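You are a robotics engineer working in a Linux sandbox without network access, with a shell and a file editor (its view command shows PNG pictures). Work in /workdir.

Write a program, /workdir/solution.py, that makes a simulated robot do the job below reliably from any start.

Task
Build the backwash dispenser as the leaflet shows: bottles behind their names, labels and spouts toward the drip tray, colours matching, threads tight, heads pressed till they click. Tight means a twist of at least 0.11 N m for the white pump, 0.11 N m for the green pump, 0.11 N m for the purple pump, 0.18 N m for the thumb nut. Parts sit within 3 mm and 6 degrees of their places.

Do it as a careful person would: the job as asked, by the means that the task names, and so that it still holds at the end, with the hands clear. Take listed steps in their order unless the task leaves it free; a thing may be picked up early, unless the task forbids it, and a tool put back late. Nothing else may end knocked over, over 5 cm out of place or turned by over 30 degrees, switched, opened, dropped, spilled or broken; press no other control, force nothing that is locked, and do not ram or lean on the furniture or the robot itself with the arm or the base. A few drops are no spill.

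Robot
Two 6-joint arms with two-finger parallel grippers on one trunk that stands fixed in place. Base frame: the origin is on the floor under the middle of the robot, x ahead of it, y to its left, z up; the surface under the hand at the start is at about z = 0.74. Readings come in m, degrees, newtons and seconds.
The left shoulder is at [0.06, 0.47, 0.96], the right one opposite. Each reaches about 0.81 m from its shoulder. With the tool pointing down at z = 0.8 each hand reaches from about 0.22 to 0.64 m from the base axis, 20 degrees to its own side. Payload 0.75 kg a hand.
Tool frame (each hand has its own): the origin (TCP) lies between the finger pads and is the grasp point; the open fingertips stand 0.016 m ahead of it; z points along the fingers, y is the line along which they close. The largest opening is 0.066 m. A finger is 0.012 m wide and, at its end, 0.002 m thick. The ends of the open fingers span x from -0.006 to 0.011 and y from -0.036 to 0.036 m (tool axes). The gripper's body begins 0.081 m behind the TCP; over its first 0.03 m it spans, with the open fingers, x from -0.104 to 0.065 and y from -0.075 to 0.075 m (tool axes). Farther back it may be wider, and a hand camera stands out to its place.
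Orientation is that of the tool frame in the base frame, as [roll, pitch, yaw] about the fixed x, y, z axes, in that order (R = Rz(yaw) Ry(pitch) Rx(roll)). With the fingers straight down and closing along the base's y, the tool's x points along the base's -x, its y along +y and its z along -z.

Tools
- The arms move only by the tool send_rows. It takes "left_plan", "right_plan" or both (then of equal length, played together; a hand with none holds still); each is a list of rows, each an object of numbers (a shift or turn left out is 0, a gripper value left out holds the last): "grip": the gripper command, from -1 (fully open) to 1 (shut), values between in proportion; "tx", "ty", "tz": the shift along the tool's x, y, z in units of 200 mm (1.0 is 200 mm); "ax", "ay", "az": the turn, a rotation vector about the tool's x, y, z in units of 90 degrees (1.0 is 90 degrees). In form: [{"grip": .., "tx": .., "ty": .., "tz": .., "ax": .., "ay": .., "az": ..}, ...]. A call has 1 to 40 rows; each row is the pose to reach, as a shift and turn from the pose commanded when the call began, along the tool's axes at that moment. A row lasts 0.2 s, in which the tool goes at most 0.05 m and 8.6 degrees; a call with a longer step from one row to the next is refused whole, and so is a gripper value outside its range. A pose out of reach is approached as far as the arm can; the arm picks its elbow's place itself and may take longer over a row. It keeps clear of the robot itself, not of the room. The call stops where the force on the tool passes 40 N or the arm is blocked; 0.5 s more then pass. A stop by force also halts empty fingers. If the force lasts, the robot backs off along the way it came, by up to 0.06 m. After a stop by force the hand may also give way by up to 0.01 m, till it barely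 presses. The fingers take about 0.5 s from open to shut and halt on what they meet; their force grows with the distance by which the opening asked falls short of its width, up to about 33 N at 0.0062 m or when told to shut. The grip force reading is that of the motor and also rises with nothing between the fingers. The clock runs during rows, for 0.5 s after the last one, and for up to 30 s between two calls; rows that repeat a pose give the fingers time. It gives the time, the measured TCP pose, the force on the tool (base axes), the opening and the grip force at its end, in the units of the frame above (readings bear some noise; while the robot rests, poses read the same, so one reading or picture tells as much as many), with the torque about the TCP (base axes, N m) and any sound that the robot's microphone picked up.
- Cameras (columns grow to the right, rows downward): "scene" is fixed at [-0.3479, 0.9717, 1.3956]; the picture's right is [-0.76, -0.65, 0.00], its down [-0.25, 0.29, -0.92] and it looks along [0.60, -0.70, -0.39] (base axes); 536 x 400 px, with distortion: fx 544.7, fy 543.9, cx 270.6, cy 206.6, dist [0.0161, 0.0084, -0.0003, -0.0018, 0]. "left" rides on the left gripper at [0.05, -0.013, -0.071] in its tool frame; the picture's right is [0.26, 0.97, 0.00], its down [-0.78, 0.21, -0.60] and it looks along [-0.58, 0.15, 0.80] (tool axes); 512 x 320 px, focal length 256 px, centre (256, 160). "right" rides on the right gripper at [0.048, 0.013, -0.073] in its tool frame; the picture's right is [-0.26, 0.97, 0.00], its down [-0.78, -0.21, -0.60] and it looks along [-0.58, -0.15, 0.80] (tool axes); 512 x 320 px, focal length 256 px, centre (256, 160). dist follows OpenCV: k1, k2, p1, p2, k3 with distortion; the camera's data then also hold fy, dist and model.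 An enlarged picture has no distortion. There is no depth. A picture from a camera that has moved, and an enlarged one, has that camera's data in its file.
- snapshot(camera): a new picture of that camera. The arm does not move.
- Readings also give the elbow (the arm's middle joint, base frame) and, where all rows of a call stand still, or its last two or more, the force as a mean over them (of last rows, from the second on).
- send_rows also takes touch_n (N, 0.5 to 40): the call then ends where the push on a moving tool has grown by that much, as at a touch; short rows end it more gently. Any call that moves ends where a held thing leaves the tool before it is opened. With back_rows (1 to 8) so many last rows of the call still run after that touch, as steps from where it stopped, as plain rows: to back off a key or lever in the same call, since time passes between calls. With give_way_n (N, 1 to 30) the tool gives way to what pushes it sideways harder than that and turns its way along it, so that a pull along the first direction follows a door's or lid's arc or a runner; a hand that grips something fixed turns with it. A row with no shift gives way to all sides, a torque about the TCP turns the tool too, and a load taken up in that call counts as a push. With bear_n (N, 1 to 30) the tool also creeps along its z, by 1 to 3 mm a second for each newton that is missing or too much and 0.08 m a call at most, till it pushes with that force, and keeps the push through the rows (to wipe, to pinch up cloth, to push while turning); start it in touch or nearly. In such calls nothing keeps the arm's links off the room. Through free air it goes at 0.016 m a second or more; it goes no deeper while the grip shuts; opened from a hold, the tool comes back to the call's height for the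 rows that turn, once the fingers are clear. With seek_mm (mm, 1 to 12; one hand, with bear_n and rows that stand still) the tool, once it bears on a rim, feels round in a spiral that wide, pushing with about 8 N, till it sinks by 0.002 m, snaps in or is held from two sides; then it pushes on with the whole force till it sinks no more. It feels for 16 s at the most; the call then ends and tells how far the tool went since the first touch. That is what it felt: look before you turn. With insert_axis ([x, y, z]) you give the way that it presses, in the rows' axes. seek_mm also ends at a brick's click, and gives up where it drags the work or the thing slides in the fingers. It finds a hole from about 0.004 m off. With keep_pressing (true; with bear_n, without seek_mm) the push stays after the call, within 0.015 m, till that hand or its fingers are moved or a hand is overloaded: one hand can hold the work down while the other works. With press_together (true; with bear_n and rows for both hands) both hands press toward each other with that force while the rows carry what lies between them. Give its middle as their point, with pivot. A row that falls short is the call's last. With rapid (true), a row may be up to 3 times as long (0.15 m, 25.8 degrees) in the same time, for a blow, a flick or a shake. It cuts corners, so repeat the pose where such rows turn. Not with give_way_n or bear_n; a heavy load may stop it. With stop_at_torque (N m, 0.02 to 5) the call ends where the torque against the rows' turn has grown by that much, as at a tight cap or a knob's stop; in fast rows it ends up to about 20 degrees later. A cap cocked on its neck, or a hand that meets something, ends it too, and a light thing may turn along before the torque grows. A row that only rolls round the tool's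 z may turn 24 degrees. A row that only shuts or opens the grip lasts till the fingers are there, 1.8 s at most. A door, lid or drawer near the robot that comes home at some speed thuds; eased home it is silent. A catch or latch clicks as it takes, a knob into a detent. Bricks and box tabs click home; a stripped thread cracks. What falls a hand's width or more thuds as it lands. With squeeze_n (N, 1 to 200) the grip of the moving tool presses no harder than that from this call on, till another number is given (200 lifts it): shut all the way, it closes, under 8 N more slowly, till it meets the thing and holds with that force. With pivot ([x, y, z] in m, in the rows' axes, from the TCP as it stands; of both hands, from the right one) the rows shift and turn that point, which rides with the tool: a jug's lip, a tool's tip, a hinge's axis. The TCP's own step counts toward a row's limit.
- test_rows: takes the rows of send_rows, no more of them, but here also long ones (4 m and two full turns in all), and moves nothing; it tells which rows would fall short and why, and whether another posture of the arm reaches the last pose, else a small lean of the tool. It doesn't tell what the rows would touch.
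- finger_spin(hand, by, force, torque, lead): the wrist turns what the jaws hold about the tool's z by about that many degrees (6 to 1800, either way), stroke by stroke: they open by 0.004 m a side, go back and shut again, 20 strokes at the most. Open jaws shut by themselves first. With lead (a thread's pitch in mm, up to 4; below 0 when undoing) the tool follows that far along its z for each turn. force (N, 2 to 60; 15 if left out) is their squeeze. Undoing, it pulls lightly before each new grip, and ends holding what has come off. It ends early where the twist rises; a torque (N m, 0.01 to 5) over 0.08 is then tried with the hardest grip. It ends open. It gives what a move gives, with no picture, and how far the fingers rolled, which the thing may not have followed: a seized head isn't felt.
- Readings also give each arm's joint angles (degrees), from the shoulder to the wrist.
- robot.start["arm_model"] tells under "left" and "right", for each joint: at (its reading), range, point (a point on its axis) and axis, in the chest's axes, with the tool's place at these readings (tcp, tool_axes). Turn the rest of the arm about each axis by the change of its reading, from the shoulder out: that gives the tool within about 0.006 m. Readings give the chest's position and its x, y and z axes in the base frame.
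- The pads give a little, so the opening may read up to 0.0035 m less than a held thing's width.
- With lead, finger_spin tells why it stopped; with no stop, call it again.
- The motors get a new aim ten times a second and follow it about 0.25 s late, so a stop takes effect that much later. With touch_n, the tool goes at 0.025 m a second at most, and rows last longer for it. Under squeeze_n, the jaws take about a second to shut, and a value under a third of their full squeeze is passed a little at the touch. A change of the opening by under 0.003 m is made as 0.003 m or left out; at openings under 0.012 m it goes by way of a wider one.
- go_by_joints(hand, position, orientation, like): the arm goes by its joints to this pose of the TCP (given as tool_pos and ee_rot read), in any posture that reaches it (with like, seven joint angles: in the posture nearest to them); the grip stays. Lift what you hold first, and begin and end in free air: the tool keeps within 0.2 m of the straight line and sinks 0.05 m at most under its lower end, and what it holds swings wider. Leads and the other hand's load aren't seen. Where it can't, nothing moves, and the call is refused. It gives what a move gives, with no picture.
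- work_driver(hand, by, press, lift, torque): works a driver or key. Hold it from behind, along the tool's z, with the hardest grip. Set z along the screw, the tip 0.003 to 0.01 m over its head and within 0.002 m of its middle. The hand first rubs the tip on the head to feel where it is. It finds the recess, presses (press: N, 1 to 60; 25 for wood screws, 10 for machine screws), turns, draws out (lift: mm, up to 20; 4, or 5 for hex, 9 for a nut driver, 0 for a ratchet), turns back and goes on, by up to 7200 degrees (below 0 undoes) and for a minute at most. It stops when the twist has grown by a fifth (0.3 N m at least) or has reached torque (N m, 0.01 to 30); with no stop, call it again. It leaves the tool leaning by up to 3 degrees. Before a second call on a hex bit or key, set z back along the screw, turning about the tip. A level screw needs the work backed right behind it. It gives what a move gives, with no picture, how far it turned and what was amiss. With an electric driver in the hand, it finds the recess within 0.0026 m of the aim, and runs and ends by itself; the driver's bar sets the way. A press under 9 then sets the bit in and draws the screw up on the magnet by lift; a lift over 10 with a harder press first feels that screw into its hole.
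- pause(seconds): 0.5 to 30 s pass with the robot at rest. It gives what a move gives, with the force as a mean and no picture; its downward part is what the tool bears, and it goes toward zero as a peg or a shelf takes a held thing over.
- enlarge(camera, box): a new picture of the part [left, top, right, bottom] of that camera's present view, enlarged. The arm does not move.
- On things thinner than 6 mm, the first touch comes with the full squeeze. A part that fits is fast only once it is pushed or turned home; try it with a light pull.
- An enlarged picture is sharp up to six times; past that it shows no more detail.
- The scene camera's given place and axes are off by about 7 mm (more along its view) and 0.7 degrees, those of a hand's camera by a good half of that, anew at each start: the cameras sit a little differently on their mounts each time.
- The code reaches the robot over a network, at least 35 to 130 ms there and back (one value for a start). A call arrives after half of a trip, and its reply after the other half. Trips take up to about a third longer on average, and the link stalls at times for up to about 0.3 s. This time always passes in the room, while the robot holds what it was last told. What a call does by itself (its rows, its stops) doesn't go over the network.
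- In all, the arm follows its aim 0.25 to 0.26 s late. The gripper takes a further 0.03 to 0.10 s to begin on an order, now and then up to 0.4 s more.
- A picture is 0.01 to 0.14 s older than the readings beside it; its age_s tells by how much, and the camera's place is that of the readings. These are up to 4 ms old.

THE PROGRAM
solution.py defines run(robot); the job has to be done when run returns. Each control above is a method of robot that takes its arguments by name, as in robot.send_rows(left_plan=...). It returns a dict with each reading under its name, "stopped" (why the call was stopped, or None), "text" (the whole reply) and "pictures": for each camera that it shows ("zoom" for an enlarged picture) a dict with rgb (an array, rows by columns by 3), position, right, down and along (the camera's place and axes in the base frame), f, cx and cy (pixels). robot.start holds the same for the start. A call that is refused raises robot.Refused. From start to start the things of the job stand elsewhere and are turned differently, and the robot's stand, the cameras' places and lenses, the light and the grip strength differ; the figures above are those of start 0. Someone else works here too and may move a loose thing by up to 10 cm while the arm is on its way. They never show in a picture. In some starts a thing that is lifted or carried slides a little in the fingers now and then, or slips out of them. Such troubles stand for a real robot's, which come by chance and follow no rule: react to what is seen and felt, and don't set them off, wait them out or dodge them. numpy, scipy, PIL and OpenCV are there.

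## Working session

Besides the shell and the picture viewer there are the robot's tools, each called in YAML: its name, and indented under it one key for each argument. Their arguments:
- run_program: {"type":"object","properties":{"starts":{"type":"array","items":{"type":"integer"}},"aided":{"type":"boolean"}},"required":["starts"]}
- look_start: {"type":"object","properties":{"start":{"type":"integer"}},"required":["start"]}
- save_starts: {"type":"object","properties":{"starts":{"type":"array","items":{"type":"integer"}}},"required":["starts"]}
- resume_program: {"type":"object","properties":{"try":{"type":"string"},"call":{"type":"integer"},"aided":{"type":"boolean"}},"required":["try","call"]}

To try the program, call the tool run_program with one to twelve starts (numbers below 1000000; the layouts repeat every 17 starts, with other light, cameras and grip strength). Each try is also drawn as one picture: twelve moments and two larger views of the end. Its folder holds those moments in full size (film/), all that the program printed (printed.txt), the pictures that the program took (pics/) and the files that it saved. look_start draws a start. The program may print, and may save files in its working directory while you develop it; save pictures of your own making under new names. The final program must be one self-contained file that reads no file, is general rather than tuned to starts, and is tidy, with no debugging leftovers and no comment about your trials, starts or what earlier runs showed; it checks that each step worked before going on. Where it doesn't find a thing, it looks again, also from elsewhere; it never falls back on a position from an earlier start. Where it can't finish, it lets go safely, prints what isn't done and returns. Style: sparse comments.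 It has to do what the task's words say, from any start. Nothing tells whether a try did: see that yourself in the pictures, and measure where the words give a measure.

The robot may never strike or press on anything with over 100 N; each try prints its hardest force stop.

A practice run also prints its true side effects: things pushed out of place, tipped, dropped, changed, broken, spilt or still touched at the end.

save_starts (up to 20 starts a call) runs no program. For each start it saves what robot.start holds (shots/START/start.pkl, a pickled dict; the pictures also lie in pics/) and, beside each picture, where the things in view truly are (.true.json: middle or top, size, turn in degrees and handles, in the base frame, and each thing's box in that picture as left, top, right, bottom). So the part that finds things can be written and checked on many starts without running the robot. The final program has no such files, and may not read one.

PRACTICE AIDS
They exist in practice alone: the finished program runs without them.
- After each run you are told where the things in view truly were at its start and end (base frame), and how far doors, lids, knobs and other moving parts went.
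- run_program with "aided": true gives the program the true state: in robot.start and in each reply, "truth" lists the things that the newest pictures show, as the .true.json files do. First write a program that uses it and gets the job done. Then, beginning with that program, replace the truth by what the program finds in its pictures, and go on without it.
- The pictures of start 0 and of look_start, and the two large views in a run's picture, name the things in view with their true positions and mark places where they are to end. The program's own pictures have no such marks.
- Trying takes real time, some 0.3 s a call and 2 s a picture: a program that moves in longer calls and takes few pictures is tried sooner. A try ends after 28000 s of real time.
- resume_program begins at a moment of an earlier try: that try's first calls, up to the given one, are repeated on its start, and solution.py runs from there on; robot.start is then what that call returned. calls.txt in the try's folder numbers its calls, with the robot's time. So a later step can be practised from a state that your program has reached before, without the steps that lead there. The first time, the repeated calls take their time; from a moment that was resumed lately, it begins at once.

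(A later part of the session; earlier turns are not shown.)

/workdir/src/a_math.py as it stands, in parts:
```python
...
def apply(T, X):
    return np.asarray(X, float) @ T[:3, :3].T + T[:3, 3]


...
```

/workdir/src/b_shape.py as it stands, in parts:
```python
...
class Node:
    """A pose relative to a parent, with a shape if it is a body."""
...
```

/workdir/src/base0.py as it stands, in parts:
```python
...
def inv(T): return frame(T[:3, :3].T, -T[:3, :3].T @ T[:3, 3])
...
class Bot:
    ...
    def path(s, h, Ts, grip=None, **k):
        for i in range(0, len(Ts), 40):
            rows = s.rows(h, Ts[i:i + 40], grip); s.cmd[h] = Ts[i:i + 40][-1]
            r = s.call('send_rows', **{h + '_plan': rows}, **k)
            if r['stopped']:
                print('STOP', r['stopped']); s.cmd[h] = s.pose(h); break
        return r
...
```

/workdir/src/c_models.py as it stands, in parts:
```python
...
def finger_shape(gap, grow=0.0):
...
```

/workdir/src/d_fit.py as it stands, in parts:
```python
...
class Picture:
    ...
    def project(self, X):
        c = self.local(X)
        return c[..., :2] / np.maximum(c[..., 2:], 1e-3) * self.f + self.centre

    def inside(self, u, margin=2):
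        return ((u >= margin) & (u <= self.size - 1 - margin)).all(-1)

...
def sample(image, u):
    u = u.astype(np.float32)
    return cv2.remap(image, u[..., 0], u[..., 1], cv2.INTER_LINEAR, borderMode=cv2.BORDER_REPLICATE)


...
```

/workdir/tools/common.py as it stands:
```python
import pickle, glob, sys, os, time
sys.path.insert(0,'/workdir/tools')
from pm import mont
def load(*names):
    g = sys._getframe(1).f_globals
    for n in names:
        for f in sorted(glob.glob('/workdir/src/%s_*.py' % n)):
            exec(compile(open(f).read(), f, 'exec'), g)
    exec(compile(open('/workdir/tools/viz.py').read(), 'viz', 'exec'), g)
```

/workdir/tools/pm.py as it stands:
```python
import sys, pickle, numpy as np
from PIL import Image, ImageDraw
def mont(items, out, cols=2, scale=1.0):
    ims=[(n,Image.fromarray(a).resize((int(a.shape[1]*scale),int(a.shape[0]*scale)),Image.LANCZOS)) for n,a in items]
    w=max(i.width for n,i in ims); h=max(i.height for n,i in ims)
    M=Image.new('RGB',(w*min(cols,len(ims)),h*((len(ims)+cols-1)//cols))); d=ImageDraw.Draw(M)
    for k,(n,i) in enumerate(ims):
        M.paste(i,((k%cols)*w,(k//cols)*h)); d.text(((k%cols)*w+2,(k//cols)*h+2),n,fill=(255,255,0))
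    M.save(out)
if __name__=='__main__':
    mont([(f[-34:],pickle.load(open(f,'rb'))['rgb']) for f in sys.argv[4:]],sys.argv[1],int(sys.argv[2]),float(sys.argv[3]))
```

View /workdir/tmp/a.png

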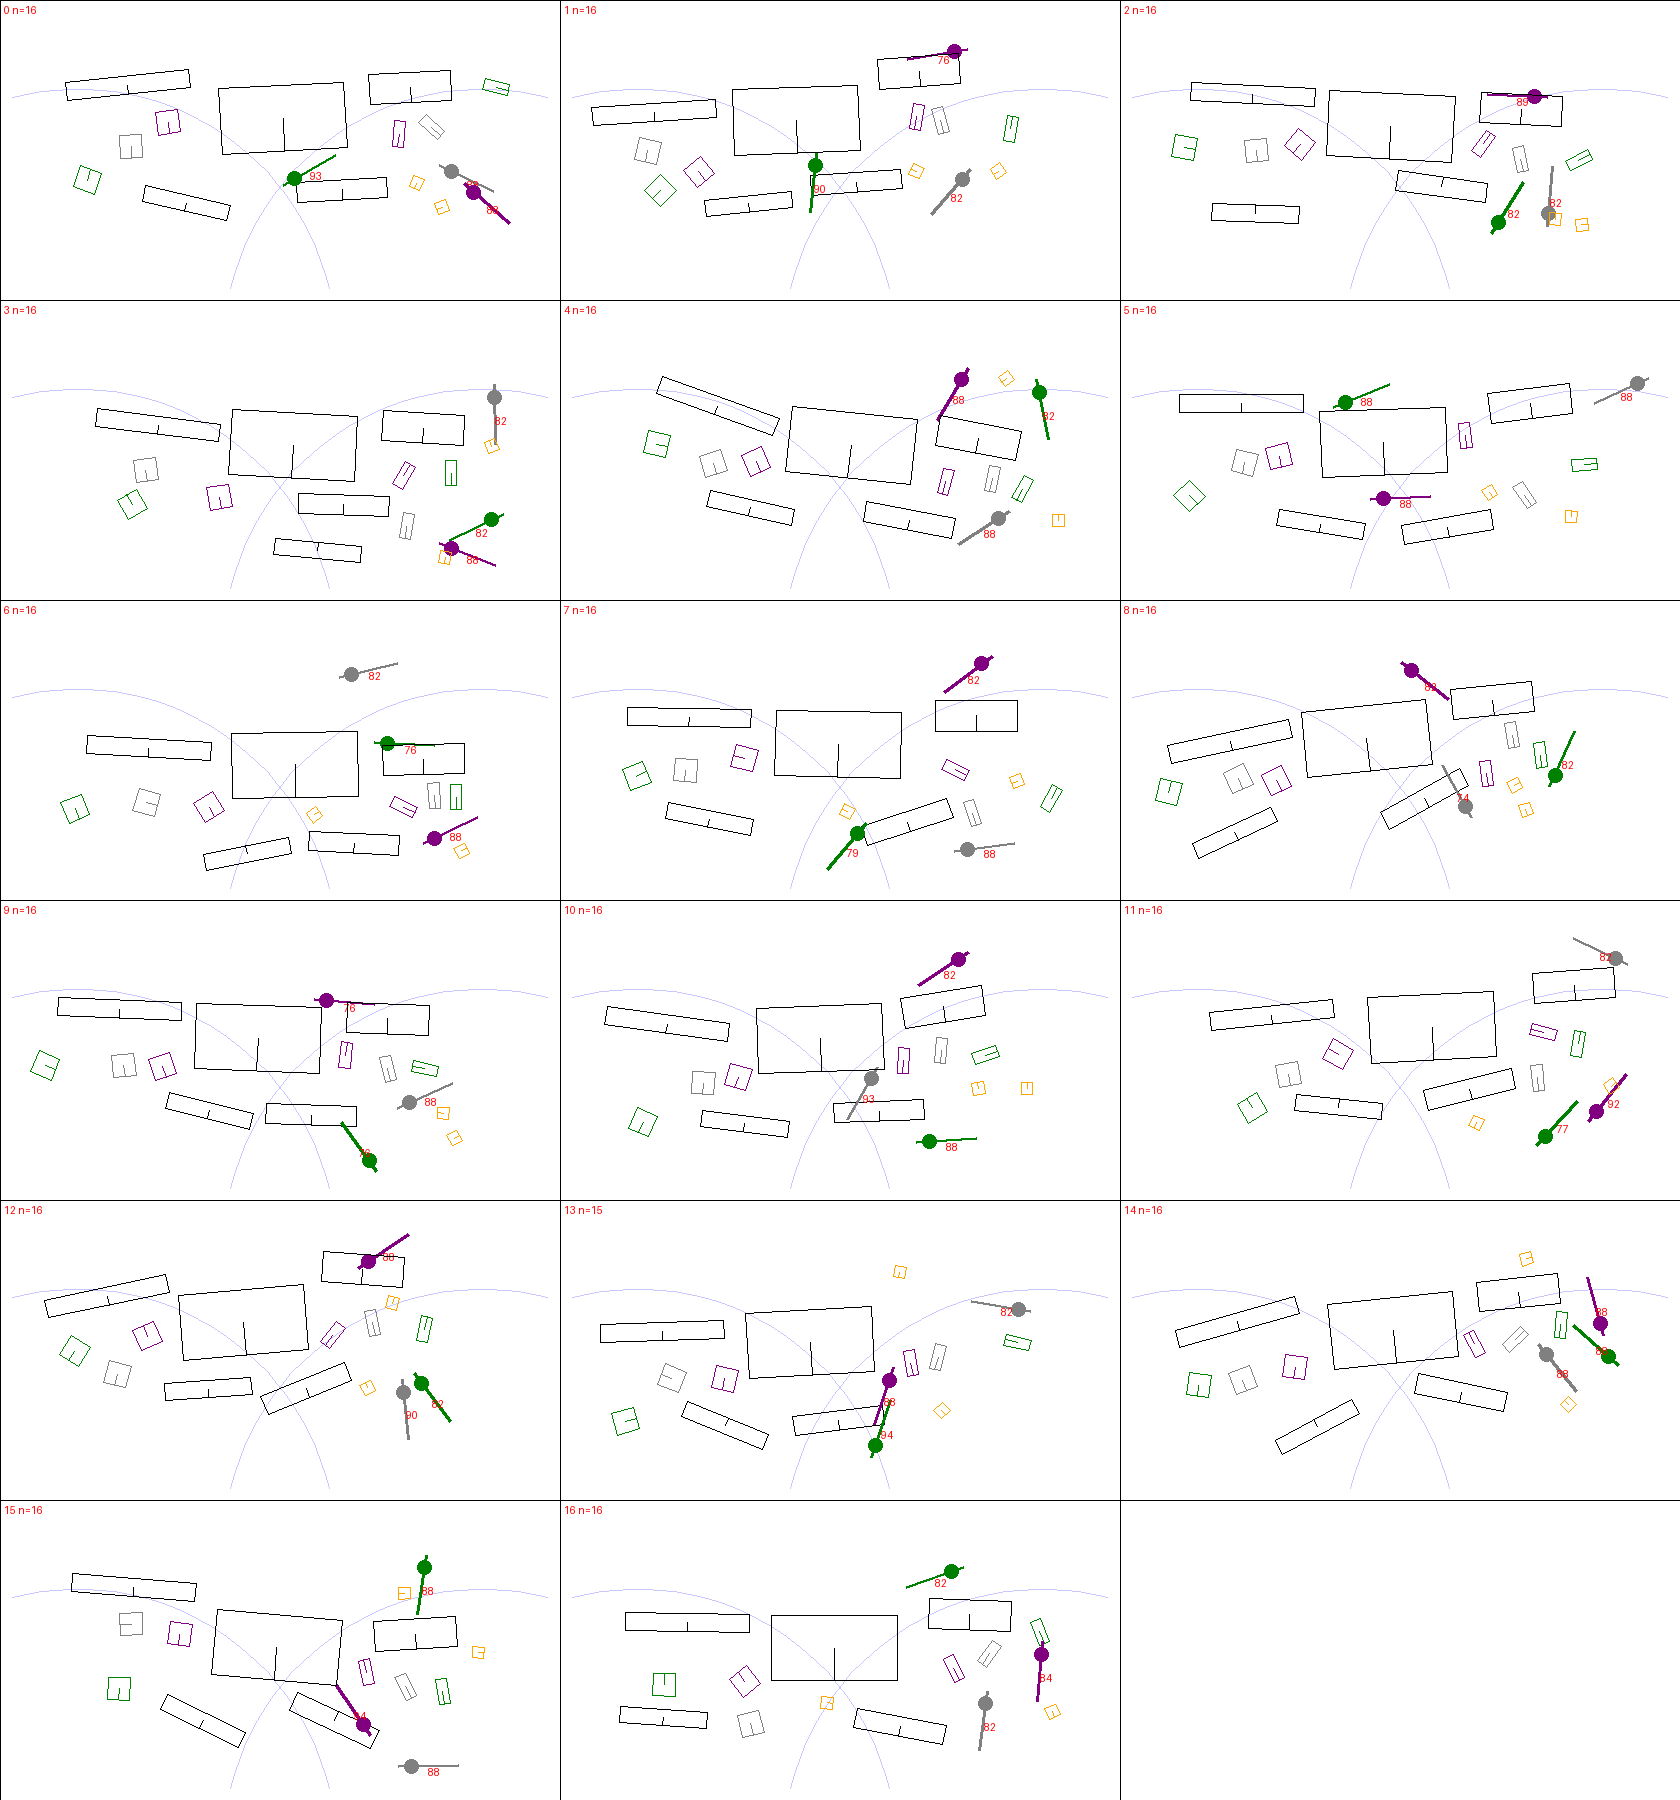

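```bash
cd /workdir && grep -H STOP runs/006*/out.txt | cut -c1-150; cat > tmp/m10.py <<'E'
import sys; sys.path.insert(0,'tools')
from common import *; load('a','b','c','d')
V=pickle.load(open('tools/views.pkl','rb')); out=[]
for rec in V[3:9]:
  t=[t for t in rec['truth'] if 'stand' in t['name']][0]; sx,sy=t['centre'][:2]
  xs=np.arange(.55,-.35,-.0025); ys=np.arange(.8,-.8,-.0025); X=np.stack([*np.meshgrid(xs+sx,ys+sy,indexing='ij'),np.full((len(xs),len(ys)),TABLE)],-1); L=[]
  for v in rec['views']:
    if v['score']<.7 or 'z' in v['files'][0][-6:]: continue
    p=Picture(pickle.load(open(v['files'][0],'rb')),Node(v['C'])); u=p.project(X); m=np.ones(p.rgb.shape[:2],np.float32); H=v['C']@inv(v['C0'])@v['H']
    for h in finger_shape(66,6).hulls[::2]: cv2.fillConvexPoly(m,cv2.convexHull(p.project(apply(H,h)).astype(np.int32)),0)
    im=sample(p.rgb,u).astype(np.float32); im[~p.inside(u)|(sample(m,u)<.5)]=np.nan; L.append(im)
  im=np.nan_to_num(np.nanmedian(L,0)).astype(np.uint8)
  for x in range(20,360,40):
    for y in range(0,640,40): cv2.drawMarker(im,(y,x),(255,0,0),cv2.MARKER_CROSS,4)
  out.append((rec['dir']+' %s'%(t['yaw']+90),im))
mont(out,'tmp/a.png',2,1)
E
python tmp/m10.py 2>/dev/null
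```

```text
runs/006_start1/out.txt:STOP stopped in row 14 (right hand): the arm was blocked (hand on something outside); the commanded pose is now the measured o
runs/006_start1/out.txt:STOP stopped in row 20 (right hand): the arm was blocked (hand on something outside); the commanded pose is now the measured o
```

View /workdir/tmp/a.png

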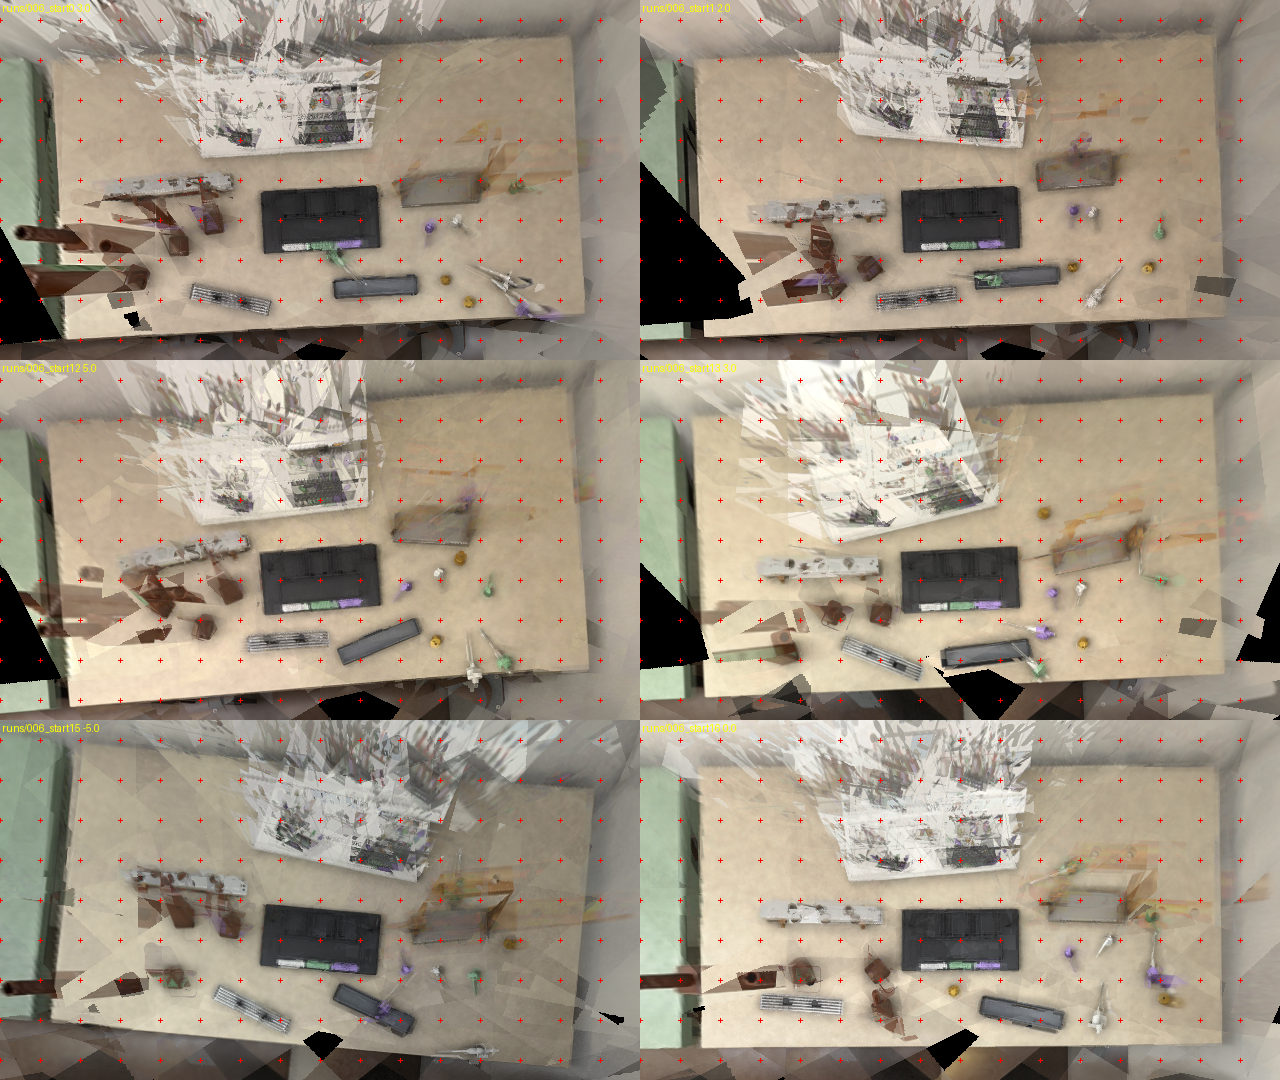

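```bash
cd /workdir && ls -la . src tools exp runs && wc -l src/* tools/*.py
```

```text
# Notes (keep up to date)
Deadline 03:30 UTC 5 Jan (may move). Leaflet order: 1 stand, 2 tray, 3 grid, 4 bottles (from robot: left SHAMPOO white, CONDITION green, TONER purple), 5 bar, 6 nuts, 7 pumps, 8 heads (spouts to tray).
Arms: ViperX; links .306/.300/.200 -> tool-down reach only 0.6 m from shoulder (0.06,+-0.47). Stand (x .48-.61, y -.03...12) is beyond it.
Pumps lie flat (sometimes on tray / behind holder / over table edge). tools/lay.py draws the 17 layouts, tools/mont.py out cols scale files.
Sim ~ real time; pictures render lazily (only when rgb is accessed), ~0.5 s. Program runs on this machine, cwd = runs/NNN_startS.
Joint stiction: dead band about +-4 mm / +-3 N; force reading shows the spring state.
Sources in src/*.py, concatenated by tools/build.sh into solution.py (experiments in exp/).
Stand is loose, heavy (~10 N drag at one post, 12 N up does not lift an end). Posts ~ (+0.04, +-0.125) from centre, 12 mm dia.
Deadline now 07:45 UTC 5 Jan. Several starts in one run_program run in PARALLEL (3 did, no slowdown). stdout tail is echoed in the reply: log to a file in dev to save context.
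runs/005_start{2,5,9}/p*.pkl = close-up pictures (dict rgb,position,right,down,along,f,cx,cy,truth,read) for measuring geometry. src/base0.py = throw-away experiment lib (fk/ik verified).
.:
total 52
drwxr-xr-x 10 agent agent 4096 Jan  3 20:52 .
drwxr-xr-x 22 root  root  4096 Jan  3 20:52 ..
drwxr-xr-x  2 agent agent 4096 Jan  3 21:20 exp
drwxr-xr-x  2 agent agent 4096 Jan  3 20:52 pics
drwxr-xr-x 19 agent agent 4096 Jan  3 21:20 runs
drwxr-xr-x 19 agent agent 4096 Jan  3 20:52 shots
-rw-r--r--  1 agent agent 7761 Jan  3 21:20 solution.py
drwxr-xr-x  2 agent agent 4096 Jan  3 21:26 src
drwxr-xr-x  3 agent agent 4096 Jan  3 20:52 start0
drwxr-xr-x  2 agent agent 4096 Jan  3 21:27 tmp
drwxr-xr-x  2 agent agent 4096 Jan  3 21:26 tools

exp:
total 28
drwxr-xr-x  2 agent agent 4096 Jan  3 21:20 .
drwxr-xr-x 10 agent agent 4096 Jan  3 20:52 ..
-rw-r--r--  1 agent agent  894 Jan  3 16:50 e1.py
-rw-r--r--  1 agent agent 2761 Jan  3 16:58 e2.py
-rw-r--r--  1 agent agent 1205 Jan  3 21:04 e3.py
-rw-r--r--  1 agent agent 2432 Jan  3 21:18 e4.py
-rw-r--r--  1 agent agent 2038 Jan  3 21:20 e5.py

runs:
total 76
drwxr-xr-x 19 agent agent 4096 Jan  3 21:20 .
drwxr-xr-x 10 agent agent 4096 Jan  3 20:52 ..
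drwxr-xr-x  3 agent agent 4096 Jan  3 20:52 002_start0
drwxr-xr-x  2 agent agent 4096 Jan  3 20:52 003_start0
drwxr-xr-x  2 agent agent 4096 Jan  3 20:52 004_start2
drwxr-xr-x  2 agent agent 4096 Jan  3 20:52 005_start2
drwxr-xr-x  2 agent agent 4096 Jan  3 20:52 005_start5
drwxr-xr-x  2 agent agent 4096 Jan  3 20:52 005_start9
drwxr-xr-x  4 agent agent 4096 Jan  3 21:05 006_start0
drwxr-xr-x  4 agent agent 4096 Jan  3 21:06 006_start1
drwxr-xr-x  4 agent agent 4096 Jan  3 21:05 006_start12
drwxr-xr-x  4 agent agent 4096 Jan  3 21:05 006_start13
drwxr-xr-x  4 agent agent 4096 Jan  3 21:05 006_start15
drwxr-xr-x  4 agent agent 4096 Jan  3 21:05 006_start16
drwxr-xr-x  4 agent agent 4096 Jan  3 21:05 006_start6
drwxr-xr-x  4 agent agent 4096 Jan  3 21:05 006_start7
drwxr-xr-x  4 agent agent 4096 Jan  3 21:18 007_start2
drwxr-xr-x  4 agent agent 4096 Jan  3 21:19 008_start2
drwxr-xr-x  4 agent agent 4096 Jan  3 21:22 009_start16

src:
total 72
drwxr-xr-x  2 agent agent  4096 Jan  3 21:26 .
drwxr-xr-x 10 agent agent  4096 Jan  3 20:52 ..
-rw-r--r--  1 agent agent  2525 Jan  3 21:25 a_math.py
-rw-r--r--  1 agent agent  6246 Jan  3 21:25 b_shape.py
-rw-r--r--  1 agent agent  5723 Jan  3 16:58 base0.py
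-rw-r--r--  1 agent agent  5518 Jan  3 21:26 c_models.py
-rw-r--r--  1 agent agent 10951 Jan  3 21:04 d_fit.py
-rw-r--r--  1 agent agent 10389 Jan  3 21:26 e_arm.py
-rw-r--r--  1 agent agent  9692 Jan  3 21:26 g_plan.py

tools:
total 336
drwxr-xr-x  2 agent agent   4096 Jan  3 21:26 .
drwxr-xr-x 10 agent agent   4096 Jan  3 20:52 ..
-rw-r--r--  1 agent agent    358 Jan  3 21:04 common.py
-rw-r--r--  1 agent agent    627 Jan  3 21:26 fake.py
-rw-r--r--  1 agent agent   2117 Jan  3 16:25 lay.py
-rw-r--r--  1 agent agent    669 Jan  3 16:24 mont.py
-rw-r--r--  1 agent agent   2041 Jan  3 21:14 par.pkl
-rw-r--r--  1 agent agent    800 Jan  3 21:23 plot.py
-rw-r--r--  1 agent agent    687 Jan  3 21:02 pm.py
-rw-r--r--  1 agent agent   4696 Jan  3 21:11 pmodels.py
-rw-r--r--  1 agent agent   2607 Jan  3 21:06 shapefit.py
-rw-r--r--  1 agent agent    308 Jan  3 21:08 v.py
-rw-r--r--  1 agent agent    342 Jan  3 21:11 vdata.py
-rw-r--r--  1 agent agent 280646 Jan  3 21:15 views.pkl
-rw-r--r--  1 agent agent   1573 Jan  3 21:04 viz.py
  117 src/a_math.py
  153 src/b_shape.py
  101 src/base0.py
  163 src/c_models.py
  227 src/d_fit.py
  218 src/e_arm.py
  202 src/g_plan.py
    9 tools/common.py
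   13 tools/fake.py
   32 tools/lay.py
   15 tools/mont.py
   11 tools/plot.py
   11 tools/pm.py
   73 tools/pmodels.py
   43 tools/shapefit.py
    6 tools/v.py
    7 tools/vdata.py
   22 tools/viz.py
 1423 total
```

```bash
cd /workdir && cat src/a_math.py src/b_shape.py src/c_models.py
```

```text
"""Builds the backwash dispenser with two arms, guided by the hand cameras."""
import functools
import itertools

import cv2
import numpy as np
from scipy import ndimage
from scipy.spatial import ConvexHull
from scipy.spatial.transform import Rotation

MM = 0.001
DEG = np.pi / 180
TABLE = 0.74
EX, EY, EZ = np.eye(3)


# ---------------------------------------------------------------- poses

def rot(v):
    return cv2.Rodrigues(np.asarray(v, float))[0]


def rvec(R):
    v = np.array([R[2, 1] - R[1, 2], R[0, 2] - R[2, 0], R[1, 0] - R[0, 1]]) / 2
    s, c = np.sqrt(v @ v), (R[0, 0] + R[1, 1] + R[2, 2] - 1) / 2
    if s < 1e-6:
        return v if c > 0 else Rotation.from_matrix(R[:3, :3]).as_rotvec()
    return v * np.arctan2(s, c) / s


def norm(v):
    return np.linalg.norm(v, axis=-1)


def unit(v):
    v = np.asarray(v, float)
    return v / (norm(v)[..., None] + 1e-12)


def frame(R=None, p=(0, 0, 0)):
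    T = np.eye(4)
    if R is not None:
        T[:3, :3] = R[:3, :3]
    T[:3, 3] = p
    return T


def shift(x=0.0, y=0.0, z=0.0):
    return frame(None, (x, y, z))


def turn(axis, degrees):
    return frame(rot(np.asarray(axis, float) * degrees * DEG))


def flat(x, y, z, yaw):
    return frame(turn(EZ, yaw), (x, y, z))


def inv(T):
    return frame(T[:3, :3].T, -T[:3, :3].T @ T[:3, 3])


def apply(T, X):
    return np.asarray(X, float) @ T[:3, :3].T + T[:3, 3]


def twist(T):
    return np.r_[T[:3, 3], rvec(T)]


def untwist(d):
    return frame(rot(d[3:]), d[:3])


def wrap(a, period=360):
    return (a + period / 2) % period - period / 2


def heading(v):
    return np.arctan2(v[1], v[0]) / DEG


def yaw_of(T):
    return heading(T[:2, 0])


def angle(a, b):
    return np.arccos(np.clip(unit(a) @ unit(b), -1, 1)) / DEG


def align(a, b):
    """The smallest rotation that takes direction a to b."""
    axis = np.cross(a, b)
    if norm(axis) < 1e-9:
        axis = np.cross(a, EX if abs(unit(a)[0]) < 0.9 else EY)
    return turn(unit(axis), angle(a, b))


def about(point, T):
    return shift(*point) @ T @ shift(*-np.asarray(point))


def between(A, B, s):
    R = A[:3, :3] @ rot(s * rvec(A[:3, :3].T @ B[:3, :3]))
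    return frame(R, A[:3, 3] + s * (B[:3, 3] - A[:3, 3]))


def spread(mm, degrees):
    """A pose covariance from standard deviations."""
    return np.diag(np.r_[np.ones(3) * mm * MM, np.ones(3) * degrees * DEG] ** 2)


def reframe(T):
    """Maps a small motion given in the axes of T to the axes that T is given in."""
    return np.kron(np.eye(2), T[:3, :3])


# ---------------------------------------------------------------- shapes

class Shape:
    """Convex solids (to hide and to hit) and edges (to fit), given in mm.

    An edge has an outer side, a rounding radius and a polarity (1: brighter outside).
    """

    def __init__(self):
        self.hulls, self.rows = [], []

    def hull(self, points):
        self.hulls.append(np.array(points, float) * MM)

    def box(self, x, y, z):
        self.hull(list(itertools.product(x, y, z)))

    def rod(self, a, b, ra, rb=None, outline=1.0, pol=0):
        rb = ra if rb is None else rb
        a, b = np.array(a, float), np.array(b, float)
        t = np.arange(12) * np.pi / 6
        rim = apply(align(EZ, b - a), np.c_[np.cos(t), np.sin(t), 0 * t])
        self.hull(np.r_[a + ra * rim, b + rb * rim])
        for side in (1, -1) if outline else ():
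            self.edge(a, b, (0, 0, 0), (side * ra, side * rb), pol, outline)

    def drum(self, z0, z1, r0, r1=None, at=(0, 0), **kw):
        self.rod((*at, z0), (*at, z1), r0, r1, **kw)

    def curve(self, points, tangents, out, radius, pol, weight):
        n = len(points)
        one = np.ones((n, 1))
        self.rows.append(np.c_[points * MM, unit(tangents) * one, out * one, radius * MM * np.ones(n),
                               pol * one, weight * one, np.arange(n) - n // 2, len(self.rows) * one])

    def count(self, length):
        return max(2, int(length + 0.5))

    def edge(self, a, b, out, radius=0.0, pol=0, weight=1.0):
        a, b = np.array(a, float), np.array(b, float)
        n = self.count(norm(b - a))
        s = (np.arange(n) + 0.5) / n
        self.curve(a + s[:, None] * (b - a), b - a, np.array(out), np.interp(s, (0, 1), np.ones(2) * radius),
                   pol, weight)

    def ring(self, z, r, at=(0, 0), up=0.0, radius=0.0, pol=0, weight=1.0):
        n = self.count(2 * np.pi * r)
        t = np.arange(n) * 2 * np.pi / n
        out = np.c_[np.cos(t), np.sin(t), 0 * t]
        self.curve((r - radius) * out + (*at, z - radius * np.sign(up)), np.cross(EZ, out), out + up * EZ,
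                   radius, pol, weight)

    def rect(self, x, y, z, up=0.0, radius=0.0, pol=0, weight=1.0, trim=0.5):
        z = z - radius * np.sign(up)
        for i, s in enumerate((-1, 1)):
            u, v = x[i] - s * radius, y[i] - s * radius
            self.edge((u, y[0] + trim, z), (u, y[1] - trim, z), (s, 0, up), radius, pol, weight)
            self.edge((x[0] + trim, v, z), (x[1] - trim, v, z), (0, s, up), radius, pol, weight)

    def uprights(self, x, y, z, radius=0.0, pol=0, weight=1.0):
        for (u, a), (v, b) in itertools.product(zip(x, (-1, 1)), zip(y, (-1, 1))):
            u, v = u - a * radius, v - b * radius
            self.edge((u, v, z[0]), (u, v, z[1]), (a, b, 0), radius, pol, weight)

    def block(self, x, y, z, radius=0.0, pol=0, weight=1.0, foot=0.5):
        self.box(x, y, z)
        self.rect(x, y, z[1], 1, radius, pol, weight, radius + 0.5)
        self.uprights(x, y, (z[0] + radius, z[1] - radius), radius, pol, weight)
        if foot:
            self.rect(x, y, z[0], -1, radius, pol, weight * foot, radius + 0.5)

    def walls(self, x, y, z, thick):
        X, Y = (x[0] - thick, x[1] + thick), (y[0] - thick, y[1] + thick)
        for i in (0, 1):
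            self.box((x[i], X[i]), Y, z)
            self.box(X, (y[i], Y[i]), z)
        return X, Y

    def done(self):
        planes = [np.unique(ConvexHull(h).equations.round(6), axis=0) for h in self.hulls]
        self.planes = np.vstack(planes).astype(np.float32)
        self.starts = np.cumsum([0] + [len(p) for p in planes[:-1]])
        self.corners = np.vstack(self.hulls)
        self.lo, self.hi = self.corners.min(0), self.corners.max(0)
        self.middle = (self.lo + self.hi) / 2
        self.radius = norm(self.corners - self.middle).max()
        self.edges = np.vstack(self.rows) if self.rows else np.zeros((0, 14))
        return self

    def points(self):
        step, out = np.clip(self.radius / 12, 4 * MM, 20 * MM), []
        for hull in self.hulls:
            X = []
            for a, b, c in hull[ConvexHull(hull).simplices]:
                n = int(2 * norm(np.array([a - b, b - c, c - a])).max() / step) + 1
                i, j = np.tril_indices(n + 1)
                X.append(a + np.outer(i / n, b - a) + np.outer(j / n, c - b))
            X = np.vstack(X)
            X = X[np.argsort(-norm((X - hull.mean(0)) / np.ptp(hull, axis=0)))]
            out.append(X[np.unique(np.round(X / step), axis=0, return_index=True)[1]])
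        return np.vstack(out)

    def distance(self, X):
        """A lower bound on each point's distance to the shape; negative inside."""
        d = X.astype(np.float32) @ self.planes[:, :3].T + self.planes[:, 3]
        return np.maximum.reduceat(d, self.starts, axis=1).min(1)

    def hides(self, eye, X, grow):
        """Whether the shape, grown by some length, lies between the eye and each point."""
        a = self.planes[:, :3] @ eye.astype(np.float32) + self.planes[:, 3] - np.float32(grow)
        b = (X - eye).astype(np.float32) @ self.planes[:, :3].T + np.float32(1e-12)
        t = -a / b
        enter = np.maximum.reduceat(np.where(b < 0, t, 0), self.starts, axis=1)
        leave = np.minimum.reduceat(np.where(b > 0, t, 1), self.starts, axis=1)
        return (np.maximum(enter, 0) < np.minimum(leave, 1)).any(1)


def pm(half, middle=0.0):
    return middle - half, middle + half


class Node:
    """A pose relative to a parent, with a shape if it is a body."""

    def __init__(self, rel, parent=None, shape=None):
        self.rel, self.parent, self.shape = rel, parent, shape

    @property
    def T(self):
        return self.rel if self.parent is None else self.parent.T @ self.rel

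    @T.setter
    def T(self, T):
        self.rel = T if self.parent is None else inv(self.parent.T) @ T

    @property
    def p(self):
        return self.T[:3, 3]

    @property
    def middle(self):
        return apply(self.T, self.shape.middle)

    def attach(self, parent):
        T = self.T
        self.parent = parent
        self.T = T

    def chain(self):
        return [self] + (self.parent.chain() if self.parent else [])



# ---------------------------------------------------------------- the parts and the hand (mm)
# The stand's x points away from the robot, its y to the left. Labels and spouts face -x.

PLATE, ROW, PITCH, POST, TRAY_X = 8.0, 36.0, 70.0, 128.0, -24.0
BAR_Z, STUD_TOP, NECK_TOP = 104.5, 128.0, 132.0
COLOURS = ('white', 'green', 'purple')


def built(build, *args):
    s = Shape()
    build(s, *args)
    return s.done()


def stand_shape(s):
    s.block(pm(76), pm(146), (0, 8.3), 0.8, pol=1)
    pockets = [(pm(24, TRAY_X), pm(107), 11.7)]
    for y in (-PITCH, 0, PITCH):
        s.rect((-72.5, -55.7), pm(31.5, y), 8.5, pol=-1)
        pockets.append((pm(27.25, ROW), pm(27.25, y), 16.6))
    for x, y, z in pockets:
        s.rect(x, y, z, weight=0.3)
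        s.rect(*s.walls(x, y, (PLATE, z), 2.6), z, weight=0.3)
    for y in (-POST, POST):
        s.drum(PLATE, BAR_Z, 6.3, at=(ROW, y))
        s.ring(BAR_Z, 6.3, (ROW, y), 1)
        s.drum(BAR_Z, STUD_TOP - 1.5, 2.7, at=(ROW, y))
        s.ring(STUD_TOP, 2.6, (ROW, y), 1, 1.5)


def bottle_shape(s, label):
    s.hull([(a * x, b * y, z) for a in (-1, 1) for b in (-1, 1) for w, z in ((26, 0), (26, 92), (22, 96))
            for x, y in ((w, w - 4), (w - 4, w))])
    s.uprights(pm(26.05), pm(26.05), (3, 92), 8.8)
    s.rect(pm(26), pm(26), 0, -1, 3.2, trim=6)
    s.rect(pm(26), pm(26), 94.2, 1, 3.2, trim=6)
    s.drum(96, 124, 12.3)
    s.ring(124, 12.3, up=1)
    s.ring(124, 8.8, pol=1)
    for k, z in ((-1, 17.5), (1, 77.8)) if label else ():
        s.edge((-26, k * 18.3, 17.5), (-26, k * 18.3, 77.8), (0, k, 0), pol=-1)
        s.edge((-26, -18, z), (-26, 18, z), (0, 0, k), pol=-1)


def bar_shape(s):
    s.block(pm(21), pm(144), (0, 8))
    for y, r in ((-PITCH, 13.3), (0, 13.3), (PITCH, 13.3), (-POST, 3.4), (POST, 3.4)):
        s.ring(8, r, (0, y))


def tray_shape(s):
    s.box(pm(23), pm(105), (0, 2.5))
    s.walls(pm(20.5), pm(102.5), (0, 18), 2.5)
    s.rect(pm(23.2), pm(105.1), 18, 1, 2.4, 1, trim=3)
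    s.rect(pm(23.2), pm(105.1), 0, -1, 2.4, 1, 0.5, 3)
    s.rect(pm(20.5), pm(102.4), 17.7, weight=0.3)


def grid_shape(s):
    s.box(pm(19), pm(101), (0, 12))
    s.rect(pm(19), pm(101), 11.9, 1)
    for y in (-35, 35):
        s.block(pm(7.1), pm(12, y), (12, 30), 3, pol=1, weight=2, foot=0.3)
    for x in (-14, -7, 0, 7, 14):
        s.rect(pm(2, x), pm(98), 11.9, weight=0.15)


def nut_shape(s):
    s.drum(4.6, 16.5, 13.7)
    s.drum(0, 4.6, 8, outline=0)
    s.ring(17, 13.7, up=1, radius=1.5)
    s.ring(4.6, 13.7, up=-1, weight=0.7)
    s.ring(17, 3.1, weight=2)
    s.ring(0, 3.1, weight=2)
    s.ring(0, 8, up=-1)


def head_shape(s):
    s.drum(14, 19, 12.8)
    s.drum(0, 14, 10.9)
    s.ring(19, 12.8, up=1, radius=1.4)
    s.ring(14, 12.8, up=-1, weight=0.4)
    s.ring(0, 10.9, up=-1)
    s.rod((-12.5, 0, 15.1), (-39, 0, 15.1), 3.05)
    s.rod((-39, 0, 15.1), (-44.5, 0, 11.5), 3.05)


def pump_shape(s):
    s.drum(0, 19, 16.7)
    s.ring(19.4, 16.7, up=1, radius=1.1)
    s.ring(0, 16.7, up=-1)
    s.drum(19.4, 29.3, 6.8)
    s.ring(29.3, 6.8, up=1)
    s.drum(29.3, 39.7, 4.1)
    s.ring(40.1, 4.1, up=1, radius=0.7)
    s.drum(-24, 0, 7.55)
    s.drum(-36, -24, 2.7, 7.55)
    s.drum(-98, -36, 2.7)
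    s.ring(-99, 2.7, up=-1, radius=1.5)


def holder_shape(s):
    s.block(pm(35), pm(95), (0, 9.3), weight=0.6)
    s.block(pm(21.8), pm(94.3), (105.2, 113))
    for y in (pm(3.7, -90.6), pm(3.7, 90.6)):
        s.box(pm(21.8), y, (9.3, 105.2))
        s.uprights(pm(21.8), y, (9.3, 105.2))
    for y in (-62, 0, 62):
        s.ring(113, 8.3, (0, y))


def rest_shape(s):
    s.box(pm(8), pm(112), (0, 12))
    for y in (-103, 103):
        s.box(pm(33), pm(8, y), (0, 14))


def leaflet_shape(s):
    s.hull([(x, y, z) for y in pm(215) for x, z in ((-95, 0), (120, 0), (55, 275), (120, 275))])


@functools.lru_cache
def finger_shape(gap, grow=0.0):
    s = Shape()
    for k in (1, -1):
        def slab(x, y, z):
            return [(u + a, k * (gap / 2 + v + b), z) for u, a in zip(x, pm(grow)) for v, b in zip(y, pm(grow))]
        tip, root = slab((-0.7, 9.1), (0, 2.1), 15.6 + grow), slab((-20.9, 20.3), (5.6, 26.4), -40)
        s.hull(tip + root)
        s.hull(root + slab((-30, 31), (5.6, 29), -48) + slab((-30, 31), (5.6, 29), -60))
        s.edge(tip[0], tip[2], (0, -k, 1), pol=1, weight=2)
        s.edge(tip[0], root[0], (-1, -k, 0), pol=1)
        s.edge(tip[3], root[3], (1, k, 0), pol=1)
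    return s.done()


@functools.lru_cache
def hand_shape(gap, side):
    """The hand for clearance checks, with its body some mm too large."""
    s = Shape()
    s.hulls = list(finger_shape(gap).hulls)
    s.box(pm(28), pm(80), (-105, -66))
    s.hull([(x, y, z) for y in pm(28) for x, z in ((-30, -150), (-30, -100), (-109, -80), (-109, -140))])
    s.box((30, 68), pm(18, -13 * side), (-105, -69))
    s.box(pm(38), pm(42), (-235, -100))
    return s.done()


SHAPES = dict(stand=built(stand_shape), tray=built(tray_shape), grid=built(grid_shape), bar=built(bar_shape),
              bottle=built(bottle_shape, True), blank=built(bottle_shape, False), nut=built(nut_shape),
              pump=built(pump_shape), head=built(head_shape), holder=built(holder_shape),
              rest=built(rest_shape), leaflet=built(leaflet_shape))


class Part(Node):
    def __init__(self, kind, T, colour=None):
        super().__init__(T, None, SHAPES[kind])
        self.kind, self.colour = kind, colour

    def __repr__(self):
        return f'{self.colour} {self.kind}' if self.colour else self.kind
```

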